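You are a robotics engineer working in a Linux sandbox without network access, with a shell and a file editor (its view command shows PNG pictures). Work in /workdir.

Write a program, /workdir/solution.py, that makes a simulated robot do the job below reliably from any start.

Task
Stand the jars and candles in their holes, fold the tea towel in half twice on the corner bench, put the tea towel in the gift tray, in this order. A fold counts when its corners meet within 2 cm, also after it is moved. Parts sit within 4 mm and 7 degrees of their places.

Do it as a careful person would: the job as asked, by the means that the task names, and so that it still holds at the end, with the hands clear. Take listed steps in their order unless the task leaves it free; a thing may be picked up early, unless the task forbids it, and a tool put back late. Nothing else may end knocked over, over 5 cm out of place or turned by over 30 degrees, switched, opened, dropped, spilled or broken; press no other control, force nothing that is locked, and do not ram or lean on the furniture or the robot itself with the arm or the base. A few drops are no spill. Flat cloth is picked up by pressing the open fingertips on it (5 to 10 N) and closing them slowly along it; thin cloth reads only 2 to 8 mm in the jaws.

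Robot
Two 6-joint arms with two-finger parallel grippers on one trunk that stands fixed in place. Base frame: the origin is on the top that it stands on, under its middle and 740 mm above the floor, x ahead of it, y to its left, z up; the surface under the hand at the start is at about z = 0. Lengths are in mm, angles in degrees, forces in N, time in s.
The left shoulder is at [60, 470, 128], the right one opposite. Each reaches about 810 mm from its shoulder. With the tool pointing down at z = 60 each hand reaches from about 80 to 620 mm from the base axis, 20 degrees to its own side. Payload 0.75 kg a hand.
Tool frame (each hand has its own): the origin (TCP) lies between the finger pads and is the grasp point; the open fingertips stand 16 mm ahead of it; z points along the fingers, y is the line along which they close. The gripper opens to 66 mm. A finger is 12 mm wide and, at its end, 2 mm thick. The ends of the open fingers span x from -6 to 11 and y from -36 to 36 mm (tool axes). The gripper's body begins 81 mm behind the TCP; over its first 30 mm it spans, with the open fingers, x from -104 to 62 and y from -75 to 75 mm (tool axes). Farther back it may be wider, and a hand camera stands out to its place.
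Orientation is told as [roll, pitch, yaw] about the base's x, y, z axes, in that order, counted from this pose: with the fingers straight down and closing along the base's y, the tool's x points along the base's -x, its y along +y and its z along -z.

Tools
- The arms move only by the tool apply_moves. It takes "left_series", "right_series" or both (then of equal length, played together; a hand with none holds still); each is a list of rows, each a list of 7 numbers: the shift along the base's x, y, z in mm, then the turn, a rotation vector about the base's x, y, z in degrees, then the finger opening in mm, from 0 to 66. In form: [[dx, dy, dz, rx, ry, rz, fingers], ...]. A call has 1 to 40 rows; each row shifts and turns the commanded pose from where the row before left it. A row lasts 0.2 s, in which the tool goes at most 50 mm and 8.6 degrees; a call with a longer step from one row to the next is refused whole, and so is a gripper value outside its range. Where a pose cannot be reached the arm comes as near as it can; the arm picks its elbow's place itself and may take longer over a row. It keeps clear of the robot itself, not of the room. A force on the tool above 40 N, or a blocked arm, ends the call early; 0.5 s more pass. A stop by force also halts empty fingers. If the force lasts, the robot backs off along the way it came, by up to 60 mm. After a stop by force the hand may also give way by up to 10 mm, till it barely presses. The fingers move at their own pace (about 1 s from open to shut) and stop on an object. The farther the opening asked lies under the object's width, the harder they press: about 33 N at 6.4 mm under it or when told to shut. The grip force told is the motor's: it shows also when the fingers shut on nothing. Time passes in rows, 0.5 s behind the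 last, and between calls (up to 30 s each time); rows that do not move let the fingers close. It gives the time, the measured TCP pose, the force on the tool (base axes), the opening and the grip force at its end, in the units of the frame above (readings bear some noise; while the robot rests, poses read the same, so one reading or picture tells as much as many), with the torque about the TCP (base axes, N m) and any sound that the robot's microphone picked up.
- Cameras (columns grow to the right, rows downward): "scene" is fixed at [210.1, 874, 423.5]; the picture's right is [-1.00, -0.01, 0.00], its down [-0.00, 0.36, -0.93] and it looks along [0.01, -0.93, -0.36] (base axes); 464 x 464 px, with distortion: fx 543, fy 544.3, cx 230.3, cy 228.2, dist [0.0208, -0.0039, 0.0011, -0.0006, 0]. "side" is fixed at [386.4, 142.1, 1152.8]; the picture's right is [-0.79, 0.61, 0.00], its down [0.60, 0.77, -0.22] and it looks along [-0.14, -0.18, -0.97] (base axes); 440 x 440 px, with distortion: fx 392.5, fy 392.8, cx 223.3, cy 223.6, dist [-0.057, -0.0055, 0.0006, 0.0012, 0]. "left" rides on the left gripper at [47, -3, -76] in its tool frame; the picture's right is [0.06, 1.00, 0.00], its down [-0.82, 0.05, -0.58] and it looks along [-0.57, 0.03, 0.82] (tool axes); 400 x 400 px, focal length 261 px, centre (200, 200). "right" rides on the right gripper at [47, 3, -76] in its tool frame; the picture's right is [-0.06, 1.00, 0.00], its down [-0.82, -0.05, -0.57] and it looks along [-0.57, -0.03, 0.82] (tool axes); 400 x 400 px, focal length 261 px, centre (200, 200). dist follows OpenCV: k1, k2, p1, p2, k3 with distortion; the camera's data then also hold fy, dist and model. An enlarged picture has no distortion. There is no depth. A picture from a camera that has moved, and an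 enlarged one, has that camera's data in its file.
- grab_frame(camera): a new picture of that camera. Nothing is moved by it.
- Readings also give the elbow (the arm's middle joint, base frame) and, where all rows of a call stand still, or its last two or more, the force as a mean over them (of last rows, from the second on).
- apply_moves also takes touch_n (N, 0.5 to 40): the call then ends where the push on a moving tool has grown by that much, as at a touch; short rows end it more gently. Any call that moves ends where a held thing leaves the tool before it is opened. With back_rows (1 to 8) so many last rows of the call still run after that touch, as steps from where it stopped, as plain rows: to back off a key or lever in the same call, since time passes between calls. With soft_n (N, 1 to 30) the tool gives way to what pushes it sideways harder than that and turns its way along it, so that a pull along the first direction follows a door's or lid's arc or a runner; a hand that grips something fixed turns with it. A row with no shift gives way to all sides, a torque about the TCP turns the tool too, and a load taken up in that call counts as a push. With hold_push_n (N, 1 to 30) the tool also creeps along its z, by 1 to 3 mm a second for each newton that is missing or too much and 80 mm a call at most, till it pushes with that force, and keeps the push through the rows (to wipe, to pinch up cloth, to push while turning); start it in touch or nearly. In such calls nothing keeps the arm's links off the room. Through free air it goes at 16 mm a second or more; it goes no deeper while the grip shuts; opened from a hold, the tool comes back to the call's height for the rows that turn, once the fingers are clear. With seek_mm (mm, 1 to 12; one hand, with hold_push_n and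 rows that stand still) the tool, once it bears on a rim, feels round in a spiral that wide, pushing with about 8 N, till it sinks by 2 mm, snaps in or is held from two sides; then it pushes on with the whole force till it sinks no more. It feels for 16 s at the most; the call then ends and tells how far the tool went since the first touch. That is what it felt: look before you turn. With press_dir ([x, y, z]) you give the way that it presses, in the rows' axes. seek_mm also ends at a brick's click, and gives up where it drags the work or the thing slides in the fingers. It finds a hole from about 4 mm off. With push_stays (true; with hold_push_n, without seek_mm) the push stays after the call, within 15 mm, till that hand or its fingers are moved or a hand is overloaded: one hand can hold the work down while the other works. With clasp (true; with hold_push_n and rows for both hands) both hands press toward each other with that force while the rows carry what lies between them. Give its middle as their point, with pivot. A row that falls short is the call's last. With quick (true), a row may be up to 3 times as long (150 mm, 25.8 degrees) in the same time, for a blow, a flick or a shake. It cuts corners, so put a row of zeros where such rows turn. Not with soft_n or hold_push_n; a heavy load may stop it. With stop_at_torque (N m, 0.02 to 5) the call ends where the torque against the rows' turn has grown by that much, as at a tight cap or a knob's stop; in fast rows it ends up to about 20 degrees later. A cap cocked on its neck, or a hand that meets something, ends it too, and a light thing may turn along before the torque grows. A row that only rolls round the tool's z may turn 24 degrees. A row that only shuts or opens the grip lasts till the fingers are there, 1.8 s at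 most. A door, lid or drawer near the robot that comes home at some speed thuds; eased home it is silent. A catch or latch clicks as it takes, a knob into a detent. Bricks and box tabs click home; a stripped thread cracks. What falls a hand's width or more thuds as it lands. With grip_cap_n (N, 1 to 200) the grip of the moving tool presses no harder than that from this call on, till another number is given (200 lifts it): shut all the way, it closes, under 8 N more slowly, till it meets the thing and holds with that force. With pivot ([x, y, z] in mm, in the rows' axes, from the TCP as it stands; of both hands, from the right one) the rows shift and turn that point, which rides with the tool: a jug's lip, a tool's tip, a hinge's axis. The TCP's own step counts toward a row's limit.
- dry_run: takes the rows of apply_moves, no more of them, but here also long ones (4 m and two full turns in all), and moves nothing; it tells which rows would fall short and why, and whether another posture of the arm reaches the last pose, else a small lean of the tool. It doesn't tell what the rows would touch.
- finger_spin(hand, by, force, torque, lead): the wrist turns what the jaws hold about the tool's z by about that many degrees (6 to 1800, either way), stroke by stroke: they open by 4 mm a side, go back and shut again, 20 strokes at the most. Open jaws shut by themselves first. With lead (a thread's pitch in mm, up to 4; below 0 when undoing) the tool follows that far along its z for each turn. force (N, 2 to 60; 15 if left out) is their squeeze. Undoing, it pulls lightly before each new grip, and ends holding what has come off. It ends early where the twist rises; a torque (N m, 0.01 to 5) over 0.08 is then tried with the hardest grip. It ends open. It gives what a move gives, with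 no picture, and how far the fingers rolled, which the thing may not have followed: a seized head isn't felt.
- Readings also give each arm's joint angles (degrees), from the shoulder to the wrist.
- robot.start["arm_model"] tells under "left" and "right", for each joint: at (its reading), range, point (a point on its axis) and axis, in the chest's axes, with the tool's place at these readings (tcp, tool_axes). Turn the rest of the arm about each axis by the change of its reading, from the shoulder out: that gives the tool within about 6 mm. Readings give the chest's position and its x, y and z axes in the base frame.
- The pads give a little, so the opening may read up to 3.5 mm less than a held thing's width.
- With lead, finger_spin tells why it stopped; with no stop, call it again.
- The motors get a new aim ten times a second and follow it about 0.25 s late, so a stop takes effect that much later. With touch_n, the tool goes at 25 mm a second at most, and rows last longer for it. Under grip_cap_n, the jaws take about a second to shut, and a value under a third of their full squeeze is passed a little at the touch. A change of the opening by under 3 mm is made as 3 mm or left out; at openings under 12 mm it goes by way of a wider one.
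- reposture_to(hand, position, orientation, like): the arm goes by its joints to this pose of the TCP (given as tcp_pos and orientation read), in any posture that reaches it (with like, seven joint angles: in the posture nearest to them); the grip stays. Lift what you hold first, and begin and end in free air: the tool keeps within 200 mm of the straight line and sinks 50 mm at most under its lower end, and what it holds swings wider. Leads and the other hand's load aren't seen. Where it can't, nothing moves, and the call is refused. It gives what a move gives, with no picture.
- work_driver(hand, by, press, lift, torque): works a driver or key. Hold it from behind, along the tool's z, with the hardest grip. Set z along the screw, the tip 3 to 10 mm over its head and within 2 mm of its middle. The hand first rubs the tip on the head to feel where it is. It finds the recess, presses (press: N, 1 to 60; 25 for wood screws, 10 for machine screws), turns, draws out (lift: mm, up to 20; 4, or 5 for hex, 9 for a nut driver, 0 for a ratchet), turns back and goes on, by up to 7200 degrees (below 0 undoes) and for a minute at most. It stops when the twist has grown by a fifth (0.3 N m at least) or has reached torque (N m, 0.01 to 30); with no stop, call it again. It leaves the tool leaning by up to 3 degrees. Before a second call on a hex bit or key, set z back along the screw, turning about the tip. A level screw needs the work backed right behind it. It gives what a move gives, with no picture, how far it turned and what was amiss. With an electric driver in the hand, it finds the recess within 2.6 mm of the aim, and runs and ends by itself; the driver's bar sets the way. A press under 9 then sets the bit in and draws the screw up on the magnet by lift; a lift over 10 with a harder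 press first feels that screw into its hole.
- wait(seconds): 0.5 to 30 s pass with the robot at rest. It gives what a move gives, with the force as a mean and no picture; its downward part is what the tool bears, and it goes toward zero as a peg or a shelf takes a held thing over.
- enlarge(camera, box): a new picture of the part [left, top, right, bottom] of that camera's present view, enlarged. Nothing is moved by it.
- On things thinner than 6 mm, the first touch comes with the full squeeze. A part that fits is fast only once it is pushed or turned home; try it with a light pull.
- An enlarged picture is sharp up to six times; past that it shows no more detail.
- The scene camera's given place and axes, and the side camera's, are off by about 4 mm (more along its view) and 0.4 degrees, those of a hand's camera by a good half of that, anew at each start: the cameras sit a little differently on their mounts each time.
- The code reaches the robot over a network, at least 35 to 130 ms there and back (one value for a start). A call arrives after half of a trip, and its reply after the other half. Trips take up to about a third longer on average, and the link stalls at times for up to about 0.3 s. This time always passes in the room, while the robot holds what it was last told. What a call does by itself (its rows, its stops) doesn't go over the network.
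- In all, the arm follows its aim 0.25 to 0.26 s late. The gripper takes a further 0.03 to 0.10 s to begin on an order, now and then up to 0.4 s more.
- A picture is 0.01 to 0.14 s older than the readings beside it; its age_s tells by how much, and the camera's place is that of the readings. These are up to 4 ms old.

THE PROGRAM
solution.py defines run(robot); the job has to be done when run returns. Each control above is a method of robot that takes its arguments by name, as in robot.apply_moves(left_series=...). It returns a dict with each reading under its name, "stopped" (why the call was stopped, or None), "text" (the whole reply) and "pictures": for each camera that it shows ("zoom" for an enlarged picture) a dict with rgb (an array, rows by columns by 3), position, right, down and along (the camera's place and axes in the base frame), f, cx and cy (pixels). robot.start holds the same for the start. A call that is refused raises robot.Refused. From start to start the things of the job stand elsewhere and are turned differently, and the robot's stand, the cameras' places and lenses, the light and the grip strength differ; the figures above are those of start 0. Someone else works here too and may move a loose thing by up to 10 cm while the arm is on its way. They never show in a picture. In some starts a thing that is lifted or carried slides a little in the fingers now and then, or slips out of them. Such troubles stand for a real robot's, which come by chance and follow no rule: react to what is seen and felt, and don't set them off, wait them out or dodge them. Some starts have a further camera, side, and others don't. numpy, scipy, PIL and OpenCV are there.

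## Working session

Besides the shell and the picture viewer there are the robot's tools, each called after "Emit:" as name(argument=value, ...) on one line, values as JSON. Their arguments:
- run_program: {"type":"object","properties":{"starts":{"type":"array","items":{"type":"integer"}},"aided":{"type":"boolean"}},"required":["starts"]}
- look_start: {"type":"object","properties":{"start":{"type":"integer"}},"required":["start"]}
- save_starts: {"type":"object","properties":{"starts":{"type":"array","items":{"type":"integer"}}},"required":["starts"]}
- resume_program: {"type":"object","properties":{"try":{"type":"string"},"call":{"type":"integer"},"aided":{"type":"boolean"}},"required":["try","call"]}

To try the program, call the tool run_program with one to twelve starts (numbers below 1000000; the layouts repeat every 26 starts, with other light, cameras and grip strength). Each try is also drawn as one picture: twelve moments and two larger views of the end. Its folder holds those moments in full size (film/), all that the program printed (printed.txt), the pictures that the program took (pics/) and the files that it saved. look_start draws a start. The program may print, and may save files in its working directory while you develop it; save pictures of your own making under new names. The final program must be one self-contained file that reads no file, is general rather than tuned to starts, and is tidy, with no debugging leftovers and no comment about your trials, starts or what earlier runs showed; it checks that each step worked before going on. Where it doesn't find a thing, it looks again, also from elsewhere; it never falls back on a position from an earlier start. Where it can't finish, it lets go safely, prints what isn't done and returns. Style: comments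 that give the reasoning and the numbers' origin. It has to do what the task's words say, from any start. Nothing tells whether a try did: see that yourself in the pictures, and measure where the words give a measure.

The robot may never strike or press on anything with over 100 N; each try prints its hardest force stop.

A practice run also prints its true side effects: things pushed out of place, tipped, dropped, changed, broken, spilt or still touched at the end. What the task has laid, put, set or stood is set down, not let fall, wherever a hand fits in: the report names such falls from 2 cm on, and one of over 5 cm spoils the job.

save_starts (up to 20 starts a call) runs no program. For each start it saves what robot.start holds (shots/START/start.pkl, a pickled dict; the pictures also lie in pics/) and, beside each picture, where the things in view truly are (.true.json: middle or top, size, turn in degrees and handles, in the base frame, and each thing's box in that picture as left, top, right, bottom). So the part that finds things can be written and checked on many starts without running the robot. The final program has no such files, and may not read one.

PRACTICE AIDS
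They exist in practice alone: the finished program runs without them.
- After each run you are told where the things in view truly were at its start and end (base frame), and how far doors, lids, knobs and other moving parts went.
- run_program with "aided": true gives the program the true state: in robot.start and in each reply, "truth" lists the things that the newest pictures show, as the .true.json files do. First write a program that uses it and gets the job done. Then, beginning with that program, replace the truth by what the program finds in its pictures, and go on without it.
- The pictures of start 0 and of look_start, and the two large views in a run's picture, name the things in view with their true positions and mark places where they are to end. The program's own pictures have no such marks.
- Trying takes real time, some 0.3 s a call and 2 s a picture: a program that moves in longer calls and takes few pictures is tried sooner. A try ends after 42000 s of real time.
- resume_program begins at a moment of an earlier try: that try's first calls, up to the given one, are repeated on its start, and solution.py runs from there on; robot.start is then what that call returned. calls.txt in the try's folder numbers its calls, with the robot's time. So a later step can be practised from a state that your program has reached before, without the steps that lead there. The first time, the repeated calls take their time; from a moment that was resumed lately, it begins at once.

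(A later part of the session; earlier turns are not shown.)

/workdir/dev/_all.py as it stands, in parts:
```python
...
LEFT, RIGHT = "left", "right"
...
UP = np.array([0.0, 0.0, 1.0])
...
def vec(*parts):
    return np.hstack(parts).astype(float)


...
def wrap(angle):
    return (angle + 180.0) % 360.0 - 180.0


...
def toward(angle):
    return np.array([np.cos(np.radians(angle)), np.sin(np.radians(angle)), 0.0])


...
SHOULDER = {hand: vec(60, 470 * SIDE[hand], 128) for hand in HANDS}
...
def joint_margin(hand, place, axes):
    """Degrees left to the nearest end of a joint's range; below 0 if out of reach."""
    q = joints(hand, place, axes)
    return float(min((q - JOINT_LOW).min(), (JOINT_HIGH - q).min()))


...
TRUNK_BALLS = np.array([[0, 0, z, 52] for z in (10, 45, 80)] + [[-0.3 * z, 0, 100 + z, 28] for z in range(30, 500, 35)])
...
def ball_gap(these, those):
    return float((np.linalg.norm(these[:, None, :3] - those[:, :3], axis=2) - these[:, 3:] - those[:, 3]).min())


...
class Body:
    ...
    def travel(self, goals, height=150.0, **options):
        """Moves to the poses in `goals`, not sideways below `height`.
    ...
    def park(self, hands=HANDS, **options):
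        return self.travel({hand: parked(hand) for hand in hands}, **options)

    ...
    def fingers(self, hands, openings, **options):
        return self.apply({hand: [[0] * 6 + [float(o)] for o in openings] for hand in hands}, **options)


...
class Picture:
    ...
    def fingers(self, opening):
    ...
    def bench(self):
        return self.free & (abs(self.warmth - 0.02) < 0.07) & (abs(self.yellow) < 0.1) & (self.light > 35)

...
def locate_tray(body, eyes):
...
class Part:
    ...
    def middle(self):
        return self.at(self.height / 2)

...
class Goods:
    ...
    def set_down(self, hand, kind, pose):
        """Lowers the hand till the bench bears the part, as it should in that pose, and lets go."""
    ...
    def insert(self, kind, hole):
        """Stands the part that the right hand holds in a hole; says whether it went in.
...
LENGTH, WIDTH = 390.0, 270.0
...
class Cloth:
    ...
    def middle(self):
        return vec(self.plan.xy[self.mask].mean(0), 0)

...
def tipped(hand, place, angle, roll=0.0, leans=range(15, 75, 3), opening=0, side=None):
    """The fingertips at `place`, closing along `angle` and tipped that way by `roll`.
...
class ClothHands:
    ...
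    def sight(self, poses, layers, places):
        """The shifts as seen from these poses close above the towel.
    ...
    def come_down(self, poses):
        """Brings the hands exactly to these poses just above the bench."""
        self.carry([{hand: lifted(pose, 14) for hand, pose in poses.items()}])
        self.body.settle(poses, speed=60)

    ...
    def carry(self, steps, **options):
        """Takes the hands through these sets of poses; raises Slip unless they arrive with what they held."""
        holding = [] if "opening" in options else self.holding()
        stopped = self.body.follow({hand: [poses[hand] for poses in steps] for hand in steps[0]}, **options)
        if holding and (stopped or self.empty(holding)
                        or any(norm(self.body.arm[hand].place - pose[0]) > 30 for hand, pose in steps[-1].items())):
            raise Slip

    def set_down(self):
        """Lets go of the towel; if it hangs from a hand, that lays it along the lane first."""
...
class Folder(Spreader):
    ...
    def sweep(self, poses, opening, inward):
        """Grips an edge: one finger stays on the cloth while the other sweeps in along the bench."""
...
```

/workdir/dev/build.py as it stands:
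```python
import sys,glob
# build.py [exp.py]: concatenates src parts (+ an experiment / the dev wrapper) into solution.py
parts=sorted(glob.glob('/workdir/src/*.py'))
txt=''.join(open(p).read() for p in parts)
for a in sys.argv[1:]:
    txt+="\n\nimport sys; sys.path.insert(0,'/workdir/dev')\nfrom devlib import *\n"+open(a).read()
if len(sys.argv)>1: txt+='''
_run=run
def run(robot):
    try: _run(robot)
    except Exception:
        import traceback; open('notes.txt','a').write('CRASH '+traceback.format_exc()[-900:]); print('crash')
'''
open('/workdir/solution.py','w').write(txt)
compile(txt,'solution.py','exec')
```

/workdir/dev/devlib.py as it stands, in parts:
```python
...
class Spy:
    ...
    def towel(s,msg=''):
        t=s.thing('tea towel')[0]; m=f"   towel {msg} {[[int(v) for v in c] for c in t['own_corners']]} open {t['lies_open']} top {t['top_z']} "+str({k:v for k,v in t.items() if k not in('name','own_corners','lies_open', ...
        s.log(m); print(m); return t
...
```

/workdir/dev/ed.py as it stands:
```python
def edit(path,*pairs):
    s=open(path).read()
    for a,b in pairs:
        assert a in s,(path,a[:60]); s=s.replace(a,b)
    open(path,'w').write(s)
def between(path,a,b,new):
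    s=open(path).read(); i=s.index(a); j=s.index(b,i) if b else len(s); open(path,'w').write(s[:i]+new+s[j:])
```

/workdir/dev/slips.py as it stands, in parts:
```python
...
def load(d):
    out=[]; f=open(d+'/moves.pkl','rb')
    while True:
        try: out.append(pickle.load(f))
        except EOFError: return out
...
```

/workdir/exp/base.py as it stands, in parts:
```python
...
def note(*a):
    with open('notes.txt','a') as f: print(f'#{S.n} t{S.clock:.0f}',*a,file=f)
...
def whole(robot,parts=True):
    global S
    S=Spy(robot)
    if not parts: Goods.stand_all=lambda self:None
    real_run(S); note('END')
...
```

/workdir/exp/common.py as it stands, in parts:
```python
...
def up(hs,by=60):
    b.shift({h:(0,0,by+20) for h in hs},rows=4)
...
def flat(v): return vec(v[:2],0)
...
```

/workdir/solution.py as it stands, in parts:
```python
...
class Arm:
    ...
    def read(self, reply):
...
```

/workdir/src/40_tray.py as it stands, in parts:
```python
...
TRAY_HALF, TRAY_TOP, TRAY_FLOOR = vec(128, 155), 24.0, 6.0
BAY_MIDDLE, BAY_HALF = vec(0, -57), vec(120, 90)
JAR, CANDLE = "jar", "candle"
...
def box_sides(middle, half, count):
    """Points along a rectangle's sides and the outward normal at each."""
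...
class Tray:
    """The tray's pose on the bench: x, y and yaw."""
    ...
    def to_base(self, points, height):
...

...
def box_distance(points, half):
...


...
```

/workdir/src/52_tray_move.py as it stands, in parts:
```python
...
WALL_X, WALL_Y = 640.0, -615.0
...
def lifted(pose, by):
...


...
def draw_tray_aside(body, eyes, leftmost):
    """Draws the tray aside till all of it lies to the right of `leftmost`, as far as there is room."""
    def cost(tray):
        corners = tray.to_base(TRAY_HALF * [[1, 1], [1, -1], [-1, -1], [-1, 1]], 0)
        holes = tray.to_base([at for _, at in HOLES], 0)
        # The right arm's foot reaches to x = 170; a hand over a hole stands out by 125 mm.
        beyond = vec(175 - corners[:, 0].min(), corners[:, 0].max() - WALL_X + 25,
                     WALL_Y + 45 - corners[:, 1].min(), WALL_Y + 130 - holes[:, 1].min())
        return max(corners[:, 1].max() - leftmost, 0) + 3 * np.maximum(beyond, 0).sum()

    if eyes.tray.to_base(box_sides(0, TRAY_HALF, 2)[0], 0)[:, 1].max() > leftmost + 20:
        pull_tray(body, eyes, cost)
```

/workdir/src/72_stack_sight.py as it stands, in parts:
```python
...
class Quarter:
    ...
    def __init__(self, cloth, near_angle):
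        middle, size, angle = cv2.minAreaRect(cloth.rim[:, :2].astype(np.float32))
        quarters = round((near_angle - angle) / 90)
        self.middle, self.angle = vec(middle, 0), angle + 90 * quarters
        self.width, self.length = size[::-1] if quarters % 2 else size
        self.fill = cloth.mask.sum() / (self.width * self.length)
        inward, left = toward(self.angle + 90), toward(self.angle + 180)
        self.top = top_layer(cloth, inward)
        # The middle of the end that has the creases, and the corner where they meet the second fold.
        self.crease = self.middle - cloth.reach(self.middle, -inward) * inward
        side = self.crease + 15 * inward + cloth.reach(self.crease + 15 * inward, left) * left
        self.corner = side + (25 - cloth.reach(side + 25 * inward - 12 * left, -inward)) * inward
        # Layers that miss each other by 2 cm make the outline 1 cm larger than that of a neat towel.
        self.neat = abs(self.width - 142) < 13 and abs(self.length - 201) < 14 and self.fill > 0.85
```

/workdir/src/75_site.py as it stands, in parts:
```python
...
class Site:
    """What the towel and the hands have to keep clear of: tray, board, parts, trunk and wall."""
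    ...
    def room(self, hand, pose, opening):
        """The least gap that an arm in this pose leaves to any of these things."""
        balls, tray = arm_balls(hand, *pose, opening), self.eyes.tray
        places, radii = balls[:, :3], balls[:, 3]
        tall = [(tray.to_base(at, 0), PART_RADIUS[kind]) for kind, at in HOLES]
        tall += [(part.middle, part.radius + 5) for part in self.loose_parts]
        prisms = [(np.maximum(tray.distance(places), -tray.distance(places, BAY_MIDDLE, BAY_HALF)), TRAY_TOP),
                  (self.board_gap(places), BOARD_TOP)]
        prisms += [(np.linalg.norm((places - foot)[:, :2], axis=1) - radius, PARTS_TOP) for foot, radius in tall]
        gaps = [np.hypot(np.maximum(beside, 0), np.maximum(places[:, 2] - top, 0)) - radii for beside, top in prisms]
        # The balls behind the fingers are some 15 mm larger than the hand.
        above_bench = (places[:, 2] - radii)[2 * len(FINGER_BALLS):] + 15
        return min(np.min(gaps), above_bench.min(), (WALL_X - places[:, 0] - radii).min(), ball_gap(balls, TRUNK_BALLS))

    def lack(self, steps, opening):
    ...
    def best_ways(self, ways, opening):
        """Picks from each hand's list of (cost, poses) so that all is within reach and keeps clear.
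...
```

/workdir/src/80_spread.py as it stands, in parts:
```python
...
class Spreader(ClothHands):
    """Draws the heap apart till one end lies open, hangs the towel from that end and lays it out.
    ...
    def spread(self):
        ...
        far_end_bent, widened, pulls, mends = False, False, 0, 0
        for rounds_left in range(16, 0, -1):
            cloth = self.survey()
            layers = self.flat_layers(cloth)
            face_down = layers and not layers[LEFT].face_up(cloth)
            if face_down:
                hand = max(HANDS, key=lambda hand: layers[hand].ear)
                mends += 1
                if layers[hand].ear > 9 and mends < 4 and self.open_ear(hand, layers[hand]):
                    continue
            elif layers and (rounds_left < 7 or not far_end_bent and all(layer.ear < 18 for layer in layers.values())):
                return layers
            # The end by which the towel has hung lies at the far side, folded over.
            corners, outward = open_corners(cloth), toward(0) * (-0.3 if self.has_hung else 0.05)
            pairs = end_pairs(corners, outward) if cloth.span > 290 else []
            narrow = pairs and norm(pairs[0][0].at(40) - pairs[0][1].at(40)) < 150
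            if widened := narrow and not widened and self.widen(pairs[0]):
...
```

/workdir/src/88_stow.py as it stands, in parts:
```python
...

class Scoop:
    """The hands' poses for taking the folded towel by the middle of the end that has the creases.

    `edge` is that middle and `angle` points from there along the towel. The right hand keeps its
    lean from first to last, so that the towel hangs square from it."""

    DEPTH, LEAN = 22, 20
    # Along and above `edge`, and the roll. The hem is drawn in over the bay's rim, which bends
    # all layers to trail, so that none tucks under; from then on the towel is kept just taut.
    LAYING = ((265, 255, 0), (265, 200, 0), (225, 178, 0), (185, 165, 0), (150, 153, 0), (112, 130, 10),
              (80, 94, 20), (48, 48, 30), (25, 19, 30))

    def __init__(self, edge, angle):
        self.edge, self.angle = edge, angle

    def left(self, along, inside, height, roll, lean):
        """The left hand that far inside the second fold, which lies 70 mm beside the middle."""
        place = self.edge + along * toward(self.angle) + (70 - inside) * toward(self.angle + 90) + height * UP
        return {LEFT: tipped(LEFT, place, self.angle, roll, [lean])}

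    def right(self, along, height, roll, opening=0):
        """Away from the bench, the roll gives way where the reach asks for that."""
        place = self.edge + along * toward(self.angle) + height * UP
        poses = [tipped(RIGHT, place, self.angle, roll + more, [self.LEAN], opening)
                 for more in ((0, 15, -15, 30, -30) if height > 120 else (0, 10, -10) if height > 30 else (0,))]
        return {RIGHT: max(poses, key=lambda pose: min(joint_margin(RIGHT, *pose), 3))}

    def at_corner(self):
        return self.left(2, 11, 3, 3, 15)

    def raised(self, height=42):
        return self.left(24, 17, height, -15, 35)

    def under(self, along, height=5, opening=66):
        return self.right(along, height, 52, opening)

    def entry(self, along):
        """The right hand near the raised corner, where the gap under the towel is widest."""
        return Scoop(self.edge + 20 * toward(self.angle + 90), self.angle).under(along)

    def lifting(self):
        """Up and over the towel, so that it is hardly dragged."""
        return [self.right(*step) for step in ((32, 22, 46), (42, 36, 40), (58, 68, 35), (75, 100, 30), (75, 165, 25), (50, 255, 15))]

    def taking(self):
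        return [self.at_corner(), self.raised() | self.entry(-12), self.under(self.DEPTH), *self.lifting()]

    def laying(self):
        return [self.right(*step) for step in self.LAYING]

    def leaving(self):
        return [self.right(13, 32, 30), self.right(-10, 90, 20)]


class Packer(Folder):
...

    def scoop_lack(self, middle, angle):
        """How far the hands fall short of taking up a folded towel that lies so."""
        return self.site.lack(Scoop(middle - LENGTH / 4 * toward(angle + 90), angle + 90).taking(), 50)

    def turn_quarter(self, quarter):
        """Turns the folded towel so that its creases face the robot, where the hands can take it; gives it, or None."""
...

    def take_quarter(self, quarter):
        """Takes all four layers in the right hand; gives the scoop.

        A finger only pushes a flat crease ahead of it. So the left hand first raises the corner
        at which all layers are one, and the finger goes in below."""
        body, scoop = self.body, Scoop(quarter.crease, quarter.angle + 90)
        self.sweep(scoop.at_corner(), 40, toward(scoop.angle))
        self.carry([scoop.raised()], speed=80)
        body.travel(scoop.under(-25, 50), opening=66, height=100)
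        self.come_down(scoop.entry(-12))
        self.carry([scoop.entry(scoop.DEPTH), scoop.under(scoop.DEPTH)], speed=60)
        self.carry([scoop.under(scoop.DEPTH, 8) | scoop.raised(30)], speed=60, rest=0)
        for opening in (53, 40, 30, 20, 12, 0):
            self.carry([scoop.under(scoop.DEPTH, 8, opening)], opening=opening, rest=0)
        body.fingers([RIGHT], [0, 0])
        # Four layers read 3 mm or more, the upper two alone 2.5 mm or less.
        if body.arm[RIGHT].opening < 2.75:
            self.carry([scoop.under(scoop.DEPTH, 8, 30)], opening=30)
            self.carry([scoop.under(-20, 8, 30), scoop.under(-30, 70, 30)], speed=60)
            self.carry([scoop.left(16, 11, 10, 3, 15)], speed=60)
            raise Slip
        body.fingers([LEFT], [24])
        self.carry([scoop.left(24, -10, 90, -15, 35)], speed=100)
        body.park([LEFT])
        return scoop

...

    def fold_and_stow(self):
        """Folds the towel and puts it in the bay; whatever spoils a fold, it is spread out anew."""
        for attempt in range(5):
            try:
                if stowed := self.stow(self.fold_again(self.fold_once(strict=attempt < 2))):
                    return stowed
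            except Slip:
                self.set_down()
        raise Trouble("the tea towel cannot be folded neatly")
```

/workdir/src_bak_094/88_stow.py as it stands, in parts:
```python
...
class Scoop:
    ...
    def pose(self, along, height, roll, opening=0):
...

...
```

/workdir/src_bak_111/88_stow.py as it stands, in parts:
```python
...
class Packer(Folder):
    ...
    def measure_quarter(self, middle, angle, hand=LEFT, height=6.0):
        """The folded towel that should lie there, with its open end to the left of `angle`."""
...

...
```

```bash
cd /workdir && grep -n "site\.\(room\|lack\|best_ways\)\|WALL_Y" src/*.py | cut -c1-150; python3 - <<'EOF'
import sys; sys.path.insert(0,'dev')
from ed import *
edit('src/75_site.py',('''        return min(np.min(gaps), above_bench.min(), (WALL_X - places[:, 0] - radii).min(), ball_gap(balls, TRUNK_BALLS))
''','''        # Where the tray stands farther to the right, so does the wall.
        wall_y = min(WALL_Y, tray.to_base(TRAY_CORNERS, 0)[:, 1].min() - 20)
        walls = np.minimum(WALL_X - places[:, 0], places[:, 1] - wall_y) - radii
        return min(np.min(gaps), above_bench.min(), walls.min(), ball_gap(balls, TRUNK_BALLS))
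'''))
edit('src/40_tray.py',('''BAY_MIDDLE, BAY_HALF =''','''TRAY_CORNERS = TRAY_HALF * [[1, 1], [1, -1], [-1, -1], [-1, 1]]
BAY_MIDDLE, BAY_HALF ='''))
edit('src/52_tray_move.py',('''tray.to_base(TRAY_HALF * [[1, 1], [1, -1], [-1, -1], [-1, 1]], 0)''','''tray.to_base(TRAY_CORNERS, 0)'''),
('''eyes.tray.to_base(box_sides(0, TRAY_HALF, 2)[0], 0)''','''eyes.tray.to_base(TRAY_CORNERS, 0)'''))
between('src/88_stow.py','class Scoop:','    def scoop_lack','''class Scoop:
    """The hands' poses for taking the folded towel by the middle of the end that has the creases.

    `edge` is that middle and `angle` points from there along the towel. The right hand keeps its
    lean from first to last, so that the towel hangs square from it."""

    DEPTH, LEAN = 22, 20
    # Along and above `edge`. The hem is drawn in over the bay's rim, which bends all layers to trail,
    # so that none tucks under; from then on the towel is kept just taut. The last two steps leave it.
    LAYING = ((265, 270), (265, 200), (225, 178), (185, 165), (150, 153), (112, 130), (80, 94), (48, 48), (25, 19),
              (13, 32), (-10, 90))

    def __init__(self, edge, angle):
        self.edge, self.angle = edge, angle

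    def left(self, along, inside, height, roll, lean):
        """The left hand that far inside the second fold, which lies 70 mm beside the middle."""
        place = self.edge + along * toward(self.angle) + (70 - inside) * toward(self.angle + 90) + height * UP
        return {LEFT: tipped(LEFT, place, self.angle, roll, [lean])}

    def right(self, along, height, roll, opening=0):
        place = self.edge + along * toward(self.angle) + height * UP
        return {RIGHT: tipped(RIGHT, place, self.angle, roll, [self.LEAN], opening)}

    def at_corner(self, bite, opening):
        """One finger `bite` inside the crease; the roll brings the other down beside the stack, onto the bench."""
        return self.left(bite - opening / 2, 11, 3, 9, 15)

    def raised(self, bite, height=42):
        return self.left(bite, 17, height, -15, 35)

    def under(self, along, height=5, opening=66):
        return self.right(along, height, 52, opening)

    def entry(self, along):
        """The right hand near the raised corner, where the gap under the towel is widest."""
        return Scoop(self.edge + 20 * toward(self.angle + 90), self.angle).under(along)

    def lifting(self):
        """Up and over the towel, so that it is hardly dragged."""
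        return [self.right(*step) for step in ((32, 22, 46), (42, 36, 40), (58, 68, 35), (75, 100, 30), (75, 165, 25), (50, 270, 20))]

    def taking(self):
        return [self.at_corner(26, 44), self.raised(26) | self.entry(-12), self.under(self.DEPTH), *self.lifting()]

    def layings(self):
        """Ways to lay the towel down, as (cost, poses): best from far out, and with the held end laid flat."""
        for hem, first_roll, last_roll in product((265, 250, 235), (0, 15, 30, 45), (30, 20, 10, 0)):
            rolls = np.interp(range(len(self.LAYING)), (1, 4, 7), (first_roll, first_roll / 2, last_roll))
            # Rolled fingers hold the hem out by 0.6 mm for each degree. It must not come down on the arm's own foot.
            poses = [self.right(min(along, hem - 0.6 * roll), height, roll)[RIGHT] for (along, height), roll in zip(self.LAYING, rolls)]
            line = self.edge + hem * toward(self.angle) + np.linspace(-70, 70, 9)[:, None] * toward(self.angle + 90)
            gap = box_distance((line - SHOULDER[RIGHT])[:, :2], vec(102, 102)).min()
            yield 0.4 * (265 - hem) + 0.2 * first_roll + 0.4 * (30 - last_roll) + 3 * max(35 - gap, 0), poses


class Packer(Folder):
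    """Carries the folded towel into the tray's bay."""

    def laying(self):
        """The right hand's best poses for laying the towel in the bay, either way round."""
        tray = self.eyes.tray
        ways = [way for angle in (tray.pose[2], tray.pose[2] + 180)
                for way in Scoop(tray.to_base(BAY_MIDDLE, 0) - LENGTH / 4 * toward(angle), angle).layings()]
        return [{RIGHT: pose} for pose in self.site.best_ways({RIGHT: ways}, 10)[0][RIGHT]]

''')
between('src/88_stow.py','    def take_quarter','    def fold_and_stow','''    def take_quarter(self, quarter, bite):
        """Takes all four layers in the right hand; gives the scoop.

        A finger only pushes a flat crease ahead of it. So the left hand first raises the corner
        at which all layers are one, and the finger goes in below."""
        body, angle, opening = self.body, quarter.angle + 90, bite + 18
        by_corner = lambda corner: Scoop(corner - 70 * toward(angle + 90), angle)
        above = lifted(by_corner(quarter.corner).at_corner(bite, opening)[LEFT], 70)
        shift = self.sight({LEFT: above}, {LEFT: quarter.top}, {LEFT: quarter.corner})[LEFT]
        corner, scoop = by_corner(quarter.corner + shift), Scoop(quarter.crease + shift, angle)
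        self.sweep(corner.at_corner(bite, opening), opening, toward(angle))
        self.carry([corner.raised(bite)], speed=80)
        body.travel(scoop.under(-25, 50), opening=66, height=100)
        self.come_down(scoop.entry(-12))
        self.carry([scoop.entry(scoop.DEPTH), scoop.under(scoop.DEPTH)], speed=60)
        self.carry([scoop.under(scoop.DEPTH, 8) | corner.raised(bite, 30)], speed=60, rest=0)
        for opening in (53, 40, 30, 20, 12, 0):
            self.carry([scoop.under(scoop.DEPTH, 8, opening)], opening=opening, rest=0)
        body.fingers([RIGHT], [0, 0])
        # Four layers read 3 mm or more, the upper two alone 2.5 mm or less.
        if body.arm[RIGHT].opening < 2.75:
            self.carry([scoop.under(scoop.DEPTH, 8, 30)], opening=30)
            self.carry([scoop.under(-20, 8, 30), scoop.under(-30, 70, 30)], speed=60)
            self.carry([corner.left(16, 11, 10, 3, 15)], speed=60)
            raise Slip
        body.fingers([LEFT], [24])
        self.carry([corner.left(24, -10, 90, -15, 35)], speed=100)
        body.park([LEFT])
        return scoop

    def lay_in_bay(self, scoop, steps):
        self.carry(scoop.lifting(), speed=100)
        if self.body.travel(steps[0], speed=140, rest=4):
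            raise Slip
        self.carry(steps[1:-2], speed=90)
        self.body.fingers([RIGHT], [24])
        self.carry(steps[-2:], speed=60)
        return self.measure_in_bay()

    def measure_in_bay(self):
        tray = self.eyes.tray
        return self.measure_quarter(tray.to_base(BAY_MIDDLE, 0), tray.pose[2] - 90, RIGHT, 12.0)

    def stow(self, quarter):
        """Puts the towel in the bay, as long as it lies neatly folded on the bench; gives it as it lies there, or None."""
        # A deeper bite leaves more of a crease, but gathers an arch even where the corner does not curl up.
        for bite in (26, 32, 44, 26, 44):
            quarter = quarter and quarter.neat and self.turn_quarter(quarter)
            if not (quarter and quarter.neat):
                break
            locate_tray(self.body, self.eyes)
            steps = self.laying()
            try:
                return self.lay_in_bay(self.take_quarter(quarter, bite), steps)
            except Slip:
                self.set_down()
                quarter = self.measure_quarter(quarter.middle, quarter.angle)
        return None

''')
edit('src/72_stack_sight.py',('''self.neat = abs(self.width - 142) < 13''','''self.neat = self.top is not None and abs(self.width - 142) < 13'''))
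EOF
cat > dev/t106.py <<'EOF'
import sys,re,os,time; sys.path.insert(0,'/workdir/dev')
from off import *
trays=pickle.load(open('/workdir/dev/trays.pkl','rb'))
trays.update({20:vec(388,-351,86),21:vec(326,-363,108),22:vec(400,-380,164),23:vec(345,-375,115),25:vec(370,-385,-15)})
E=type('E',(),{})()
for s in range(26):
    E.tray=Tray(trays[s]); site=Site(E); row=[]; t0=time.time()
    for angle in (E.tray.pose[2],E.tray.pose[2]+180):
        sc=Scoop(E.tray.to_base(BAY_MIDDLE,0)-LENGTH/4*toward(angle),angle)
        ways=list(sc.layings()); path,short=site.best_ways({RIGHT:ways},10); i=[k for k,w in enumerate(ways) if w[1] is path[RIGHT]][0]
        par=list(product((265, 250, 235), (0, 15, 30, 45), (30, 20, 10, 0)))[i]
        jm=[joint_margin(RIGHT,*p) for p in path[RIGHT]]; rm=[site.room(RIGHT,p,10) for p in path[RIGHT]]
        row.append('a%4.0f short %4.1f cost %3.0f %-14s j%3.0f@%-2d r%3.0f@%-2d'%(wrap(angle),short,ways[i][0],par,min(jm),np.argmin(jm),min(rm),np.argmin(rm)))
    print('%2d'%s,E.tray.to_base(BAY_MIDDLE,0)[:2].round(),' | '.join(row))
print(time.time()-t0)
EOF
python3 dev/t106.py
```

```text
src/52_tray_move.py:10:WALL_X, WALL_Y = 640.0, -615.0
src/52_tray_move.py:57:                     WALL_Y + 45 - corners[:, 1].min(), WALL_Y + 130 - holes[:, 1].min())
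src/60_parts.py:149:        return cheapest(ways, [way[0] for way in ways], lambda way: 20 * self.site.lack(
src/80_spread.py:118:        paths, short = self.site.best_ways(ways, 0)
src/80_spread.py:145:        paths, short = self.site.best_ways(ways, PINCH)
src/80_spread.py:358:        paths, short = self.site.best_ways({hand: ways}, 44)
src/85_fold.py:93:        above = {hand: lifted(path[0], 90) for hand, path in self.site.best_ways(ways(), PINCH)[0].items()}
src/85_fold.py:110:        middle = cheapest(middles, costs, lambda middle: self.site.lack(laying(middle)[:1] + laying(middle)[-3:], 24))
src/85_fold.py:143:        return self.site.lack(Flap(place, angle).key_steps(), 40)
src/88_stow.py:67:        return min(scoops, key=lambda scoop: self.site.lack(scoop.laying() + scoop.leaving(), 10))
src/88_stow.py:71:        return self.site.lack(Scoop(middle - LENGTH / 4 * toward(angle + 90), angle + 90).taking(), 50)
 0 [ 320. -482.] a  -6 short  7.1 cost  15 (265, 15, 0)   j -5@10 r  7@0  | a 174 short  4.5 cost  77 (235, 15, 30)  j -3@2  r  7@8 
 1 [ 466. -414.] a  66 short  0.1 cost  18 (265, 30, 0)   j  2@10 r  8@10 | a-114 short  0.0 cost   6 (265, 30, 30)  j 21@0  r  7@8 
 2 [ 376. -385.] a -74 short  0.0 cost   3 (265, 15, 30)  j 11@4  r  6@0  | a 106 short  9.2 cost  25 (235, 45, 20)  j -7@0  r 12@8 
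 3 [ 355. -302.] a-177 short  0.3 cost   6 (250, 0, 30)   j  2@10 r  7@8  | a   3 short  0.0 cost  12 (265, 0, 0)    j  6@10 r 18@8 
 4 [ 381. -423.] a -29 short  0.0 cost  15 (265, 15, 0)   j  3@10 r 24@8  | a 151 short  0.0 cost   4 (265, 0, 20)   j  5@0  r 12@8 
 5 [ 448. -417.] a  50 short  0.0 cost  18 (265, 30, 0)   j 15@10 r 24@8  | a-130 short  0.0 cost   7 (265, 15, 20)  j 11@0  r 12@8 
 6 [ 352. -411.] a -59 short  0.0 cost   6 (265, 30, 30)  j  4@5  r  7@8  | a 121 short  0.0 cost  13 (265, 45, 20)  j  3@0  r 11@10
 7 [ 354. -377.] a -85 short  0.0 cost   3 (265, 15, 30)  j  5@2  r  7@8  | a  95 short 58.5 cost   4 (265, 0, 20)   j -7@6  r 12@10
 8 [ 365. -330.] a-115 short  0.0 cost   6 (265, 30, 30)  j  8@0  r  7@8  | a  65 short  0.0 cost  15 (265, 15, 0)   j 12@10 r 18@8 
 9 [ 456. -290.] a 157 short 16.8 cost  12 (265, 0, 0)    j  1@0  r-11@10 | a -23 short  0.0 cost   6 (265, 30, 30)  j  6@8  r  7@8 
10 [ 444. -298.] a 144 short  5.9 cost  18 (250, 0, 0)    j -4@1  r 15@10 | a -36 short  0.0 cost   3 (265, 15, 30)  j 18@8  r  7@8 
11 [ 389. -341.] a  93 short 13.2 cost  15 (265, 15, 0)   j-11@10 r 24@8  | a -87 short  0.0 cost   0 (265, 0, 30)   j 11@2  r  7@8 
12 [ 357. -429.] a   4 short  0.0 cost  12 (265, 0, 0)    j  3@10 r 22@0  | a-176 short  0.0 cost   9 (250, 15, 30)  j  3@0  r  7@8 
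13 [ 345. -296.] a-154 short  0.0 cost   9 (250, 15, 30)  j  4@0  r  7@8  | a  26 short  0.0 cost  11 (265, 15, 10)  j  2@10 r 18@8 
14 [ 343. -337.] a -89 short  0.0 cost   6 (265, 30, 30)  j  4@0  r  7@8  | a  91 short 10.8 cost  12 (265, 0, 0)    j -9@10 r 18@8 
15 [ 323. -441.] a-113 short  0.0 cost  21 (235, 45, 30)  j  2@2  r  7@8  | a  67 short 10.5 cost  12 (265, 0, 0)    j -8@10 r 18@8 
16 [ 391. -366.] a -91 short  0.0 cost   3 (265, 15, 30)  j  9@1  r  7@8  | a  89 short 14.0 cost  12 (265, 0, 0)    j-12@10 r 18@8 
17 [ 357. -456.] a  -8 short  1.7 cost  12 (265, 0, 0)    j  0@10 r 22@0  | a 172 short  0.1 cost  12 (250, 15, 30)  j  2@0  r  7@8 
18 [ 346. -514.] a  14 short  0.0 cost  12 (265, 0, 0)    j  5@0  r  7@10 | a-166 short  0.0 cost  20 (235, 30, 30)  j  5@0  r  7@8 
19 [ 324. -310.] a 180 short  0.0 cost  43 (235, 0, 30)   j  7@0  r  7@8  | a  -0 short  2.7 cost  12 (265, 0, 0)    j -1@10 r 18@8 
20 [ 445. -355.] a  86 short  9.8 cost  18 (265, 30, 0)   j -8@10 r 24@8  | a -94 short  0.0 cost   3 (265, 15, 30)  j 18@0  r  7@8 
21 [ 380. -345.] a 108 short 12.8 cost  21 (235, 45, 30)  j-11@0  r  7@8  | a -72 short  0.0 cost   0 (265, 0, 30)   j 14@4  r  7@8 
22 [ 416. -325.] a 164 short  0.0 cost   8 (265, 0, 10)   j  6@0  r 11@10 | a -16 short  0.0 cost   7 (265, 15, 20)  j  2@8  r 10@0 
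23 [ 397. -351.] a 115 short  8.3 cost  21 (235, 45, 30)  j -6@0  r  7@8  | a -65 short  0.0 cost   0 (265, 0, 30)   j 17@5  r  7@8 
24 [ 342. -331.] a-120 short  0.0 cost   6 (265, 30, 30)  j  5@0  r  7@8  | a  60 short  0.0 cost  11 (265, 15, 10)  j  5@9  r 18@8 
25 [ 355. -440.] a -15 short  4.4 cost  12 (265, 0, 0)    j -2@10 r 19@0  | a 165 short  0.0 cost  12 (235, 0, 30)   j  3@1  r  7@8 
0.7061026096343994
```

```bash
cd /workdir && python3 - <<'EOF'
import sys; sys.path.insert(0,'dev')
from ed import *
edit('src/88_stow.py',('''the towel is kept just taut. The last two steps leave it.
    LAYING = ((265, 270), (265, 200), (225, 178), (185, 165), (150, 153), (112, 130), (80, 94), (48, 48), (25, 19),
              (13, 32), (-10, 90))
''','''the towel is kept just taut.
    LAYING = ((265, 270), (265, 200), (225, 178), (185, 165), (150, 153), (112, 130), (80, 94), (48, 48), (25, 19))
'''),
('''as (cost, poses): best from far out, and with the held end laid flat."""''','''as (cost, poses): best from far out, and with the held end laid flat.

        The last pose draws the fingers off it."""'''),
('''            line = self.edge + hem''','''            poses.append((poses[-1][0] - 80 * poses[-1][1][:, 2], poses[-1][1]))
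            line = self.edge + hem'''),
('''        self.carry(steps[1:-2], speed=90)''','''        self.carry(steps[1:-1], speed=90)'''),('''self.carry(steps[-2:], speed=60)''','''self.carry(steps[-1:], speed=60)'''))
EOF
python3 dev/t106.py | awk '{print}' | grep -E "^( 0| 9|10|17|18|19|25)"; cut -c1-210 runs/134_start56/notes.txt | sed -n 8,37p
```

```text
 0 [ 320. -482.] a  -6 short  6.5 cost  12 (265, 0, 0)    j  4@9  r -2@9  | a 174 short  4.5 cost  77 (235, 15, 30)  j -3@2  r  7@8 
 9 [ 456. -290.] a 157 short  1.3 cost  12 (265, 0, 0)    j  1@0  r 11@9  | a -23 short  0.0 cost   6 (265, 30, 30)  j  6@8  r  7@8 
10 [ 444. -298.] a 144 short  5.9 cost  18 (250, 0, 0)    j -4@1  r 24@8  | a -36 short  0.0 cost   3 (265, 15, 30)  j 18@8  r  7@8 
17 [ 357. -456.] a  -8 short  0.0 cost  12 (265, 0, 0)    j  8@9  r 22@0  | a 172 short  0.1 cost  12 (250, 15, 30)  j  2@0  r  7@8 
18 [ 346. -514.] a  14 short 16.7 cost  12 (265, 0, 0)    j  5@0  r-12@9  | a-166 short  0.0 cost  20 (235, 30, 30)  j  5@0  r  7@8 
19 [ 324. -310.] a 180 short  0.0 cost  43 (235, 0, 30)   j  6@9  r  7@8  | a  -0 short  0.0 cost  12 (265, 0, 0)    j  3@9  r 18@8 
25 [ 355. -440.] a -15 short  0.0 cost  12 (265, 0, 0)    j  4@9  r 19@0  | a 165 short  0.0 cost  12 (235, 0, 30)   j  3@1  r  7@8 
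#254 t369 STOP stopped in row 5 (right hand): the force on the tool changed by as much as was asked; the 
#309 t440 STOP stopped in row 6 (right hand): the force on the tool changed by as much as was asked; the 
#315 t446 PARTS DONE
#320 t453 LOOK [86, 87, 88, 89] (418,100,2) (356,-30,1) (433,-119,1) (487,58,1) gaps [144, 185, 80, 117, 219, 157]
#326 t474 pull_apart Cloth [C-1(485,75,0)L80..C1(385,-112,0)L153] -> True open 0.0 0.0
#331 t481 LOOK [90, 91, 92, 93] (492,143,2) (248,36,1) (149,-73,1) (440,-100,1) gaps [266, 292, 248, 147, 405, 235]
#341 t515 hang_out [C1(486,127,0)L99,C-1(465,-99,0)L279] -> True open 44.2 44.5
#346 t520 LOOK [94, 95, 96, 97] (449,155,1) (218,162,3) (196,-105,1) (479,-103,3) gaps [231, 283, 259, 267, 362, 371]
#346 t520 FLAT {l:Layer(197,37,0)a-3.1n15s3.4, r:Layer(204,32,0)a-2.4n13s3.7} up ears [5, 4]
#356 t553 hang_out [C-1(211,148,0)L308,C1(198,-83,0)L331] -> True open 44.2 44.5
#361 t558 LOOK [98, 99, 100, 101] (198,139,1) (460,146,4) (447,-119,3) (224,-127,14) gaps [262, 223, 267, 265, 358, 361]
#361 t558 FLAT {l:Layer(202,10,0)a2.5n10s-1.9, r:Layer(208,6,0)a2.9n10s-1.6} down ears [0, 7]
#371 t590 hang_out [C-1(193,125,0)L257,C1(213,-111,0)L231] -> True open 44.2 44.2
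#376 t595 LOOK [102, 103, 104, 105] (462,153,2) (199,118,2) (223,-153,1) (464,-112,14) gaps [265, 244, 265, 272, 388, 351]
#376 t595 FLAT {l:Layer(206,-10,0)a5.5n11s1.6, r:Layer(213,-14,0)a5.6n13s1.6} up ears [1, 1]
#383 t611 stretch {l:(216,106,0), r:(498,-101,0)} 20.2 -> None open 0.0 0.0
#388 t617 LOOK [106, 107, 108, 109] (455,157,2) (191,127,2) (218,-147,1) (464,-109,15) gaps [265, 249, 266, 275, 385, 361]
#388 t617 FLAT {l:Layer(198,-4,0)a5.2n11s0.5, r:Layer(205,-6,0)a5.2n13s0.6} up ears [1, 3]
#396 t633 stretch {l:(208,112,0), r:(494,-96,0)} 16.1 -> None open 0.0 0.0
#401 t639 LOOK [110, 111, 112, 113] (447,156,1) (185,136,2) (216,-134,1) (469,-112,15) gaps [262, 254, 269, 271, 370, 377]
#401 t639 FLAT {l:Layer(197,10,0)a3.5n13s-2.6, r:Layer(204,7,0)a3.6n15s-2.7} up ears [1, 3]
#404 t645 sight [115] -> {l:(7,-2,0), r:(1,-4,0)} open (447,156,1) (185,136,2) (216,-134,1) (469,-112,15) gaps [262, 254, 269, 271, 370, 377]
#414 t674 fold_across {l:Layer(197,10,0)a3.5n13s-2.6, r:Layer(204,7,0)a3.6n15s-2.7} -> (305,20,0) open 23.7 23.7
#416 t680 HALF [116] Half(292,26,0)a-2 n9 miss11 off-3.0 c198/197 (205,160,1) (205,164,4) (204,-110,2) (219,-102,6) gaps [5, 17, 262, 274, 270, 266]
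#424 t707 HALF [117] Half(358,41,0)a-82 n9 miss6 off-3.2 c194/197 (468,154,1) (472,156,4) (217,104,2) (228,90,7) gaps [5, 18, 248, 260, 255, 252]
#432 t722 HALF [118] Half(357,44,0)a-87 n9 miss7 off-3.5 c194/196 (477,150,1) (480,152,4) (222,121,2) (232,106,7) gaps [4, 18, 248, 259, 256, 252]
#435 t726 sight [120] -> {l:(3,-2,0), r:(5,-6,0)} open (477,150,1) (480,152,4) (222,121,2) (232,106,7) gaps [4, 18, 248, 259, 256, 252]
#458 t761 sight [122] -> {l:(-1,-4,0), r:(-5,-7,0)} open (478,144,1) (482,145,4) (339,132,131) (343,134,100) gaps [5, 31, 167, 191, 190, 169]
#462 t769 fold_over Half(357,44,0)a-87 n9 miss7 off-3.5 c194/196 -> None open 20.5 19.8
#464 t775 QUARTER [123] ('(416,47,0)', 3, 142, 201, 0.93) (479,144,1) (484,145,4) (483,144,11) (421,139,23) gaps [5, 63, 62, 7, 10, 66]
```

```bash
cd /workdir && python3 - <<'EOF'
import sys; sys.path.insert(0,'dev')
from ed import *
edit('src/88_stow.py',('''            poses.append((poses[-1][0] - 80 * poses[-1][1][:, 2], poses[-1][1]))
''','''            poses.append(self.right(25 - 1.1 * last_roll, 85, last_roll)[RIGHT])
'''))
EOF
python3 dev/t106.py | awk '{print}' | grep -E "^( 0| 9|10|17|18|19|25)"; for f in runs/12[2-9]_start*/notes.txt runs/13[0-4]_start*/notes.txt; do grep -B1 -A1 "FLAT.*down" $f | grep -v "^--" | sed -e 's/{.*}//' -e 's/gaps.*//' -e 's/LOOK \[.*\] (/(/' | awk -v f=$(echo $f | cut -d/ -f2) '{printf "%s ", substr($0,index($0,$3),70); if (NR%3==0) print " <", f}' ; done | cut -c1-200
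```

```text
 0 [ 320. -482.] a  -6 short  0.0 cost  15 (265, 15, 0)   j  3@9  r  7@0  | a 174 short  4.5 cost  77 (235, 15, 30)  j -3@2  r  7@8 
 9 [ 456. -290.] a 157 short  1.3 cost  12 (265, 0, 0)    j  1@0  r 22@8  | a -23 short  0.0 cost   6 (265, 30, 30)  j  6@8  r  7@8 
10 [ 444. -298.] a 144 short  5.9 cost  14 (250, 0, 10)   j -4@1  r 13@9  | a -36 short  0.0 cost   3 (265, 15, 30)  j 18@8  r  7@8 
17 [ 357. -456.] a  -8 short  0.0 cost  12 (265, 0, 0)    j  8@9  r 22@0  | a 172 short  0.1 cost  12 (250, 15, 30)  j  2@0  r  7@8 
18 [ 346. -514.] a  14 short  0.0 cost  12 (265, 0, 0)    j  5@0  r 15@8  | a-166 short  0.0 cost  20 (235, 30, 30)  j  5@0  r  7@8 
19 [ 324. -310.] a 180 short  0.0 cost  43 (235, 0, 30)   j  7@0  r  7@8  | a  -0 short  0.0 cost  12 (265, 0, 0)    j  7@9  r 18@8 
25 [ 355. -440.] a -15 short  0.0 cost  12 (265, 0, 0)    j  6@9  r 19@0  | a 165 short  0.0 cost  12 (235, 0, 30)   j  3@1  r  7@8 
(210,149,1) (465,154,6) (447,-111,3) (228,-122,6)  FLAT  down ears [0, 1] hang_out [C-1(205,131,0)L253,C1(220,-104,0)L223] -> True open 44.4 44.  < 128_start12
(218,162,1) (462,150,5) (450,-117,2) (220,-105,13)  FLAT  down ears [0, 5] STOP stopped in row 8 (right hand): the held thing left the tool; the   < 128_start24
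(224,171,1) (463,152,7) (441,-111,2) (233,-97,13)  FLAT  down ears [-1, 10] open_ear right Layer(220,33,0)a-1.2n8s-0.5 -> True open 43.7 23.4  < 128_start3
(224,171,1) (463,152,7) (441,-111,2) (224,-103,5)  FLAT  down ears [0, 2] hang_out [C-1(216,151,0)L237,C1(216,-85,0)L220] -> True open 43.4 43.9  < 128_start3
(217,185,1) (451,130,6) (461,-115,2) (206,-83,17)  FLAT  down ears [0, 11] SHORT ['right'] 2 [(44, 8)]  < 128_start5
(214,184,1) (450,130,5) (459,-115,2) (197,-91,8)  FLAT  down ears [0, 0] hang_out [C-1(206,166,0)L260,C1(186,-69,0)L265] -> True open 43.9 43.6  < 128_start5
(201,125,1) (444,97,5) (442,-150,1) (216,-145,10)  FLAT  down ears [0, 4] hang_out [C-1(204,106,0)L259,C1(212,-131,0)L160] -> True open 43.6 43.  < 134_start53
(198,139,1) (460,146,4) (447,-119,3) (224,-127,14)  FLAT  down ears [0, 7] hang_out [C-1(193,125,0)L257,C1(213,-111,0)L231] -> True open 44.2 44.  < 134_start56
(200,132,3) (463,141,13) (444,-117,3) (224,-135,11)  FLAT  down ears [0, 7] hang_out [C-1(193,117,0)L304,C1(214,-124,0)L150] -> True open 43.8 44.  < 134_start56
(212,125,1) (444,122,6) (444,-146,3) (226,-138,13)  FLAT  down ears [2, 10] open_ear right Layer(216,-11,0)a0.9n8s-1.6 -> True open 43.8 24.3  < 134_start58
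(212,125,1) (444,122,6) (444,-146,3) (218,-146,1)  FLAT  down ears [2, 1] hang_out [C-1(212,107,0)L314,C1(219,-128,0)L302] -> True open 43.5 44.  < 134_start58
(206,126,1) (452,126,6) (450,-133,3) (234,-136,11)  FLAT  down ears [0, 10] open_ear right Layer(202,-8,0)a2.1n11s-2.1 -> True open 43.9 24.3  < 134_start67
(206,126,1) (452,126,6) (450,-133,3) (224,-146,1)  FLAT  down ears [1, 3] hang_out [C-1(194,108,0)L251,C1(210,-124,0)L226] -> True open 43.6 43.  < 134_start67
(472,-148,1) (248,-83,1) (249,172,8) (442,111,14)  FLAT  down ears [5, 25] open_ear right Layer(217,39,0)a-7.5n8s-0.3 -> False open 43.9 23.9  < 134_start67
(199,123,9) (456,135,8) (445,-133,3) (218,-143,5)  FLAT  down ears [3, 3] hang_out [C-1(195,106,0)L331,C1(216,-125,0)L225] -> True open 43.7 44.  < 134_start69
(501,-142,1) (236,-89,1) (175,141,1) (393,107,3)  FLAT  down ears [6, 27] SHORT ['right'] 1 [(40, 11)]  < 134_start69
```

```bash
cd /workdir && python3 - <<'EOF'
import sys; sys.path.insert(0,'dev')
from ed import *
edit('src/80_spread.py',('''if layers[hand].ear > 9 and mends < 4 and''','''if layers[hand].ear > 3.5 * mends and mends < 4 and'''))
EOF
cat > exp/k6.py <<'EOF'
class Enough(BaseException): pass
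_sv=Spreader.survey
def sv(self):
    if S.clock>1250: raise Enough
    return _sv(self)
Spreader.survey=sv
def run(robot):
    try: whole(robot)
    except Enough: note('ABORT')
EOF
python3 dev/build.py exp/base.py exp/k6.py && python3 -c "
import ast;ast.parse(open('/workdir/solution.py').read())" && python3 -m pyflakes solution.py 2>/dev/null | head; grep -n "bay_scoop\|\.leaving\|at_corner()\|raised()" src/*.py
```

```text
(no output)
```

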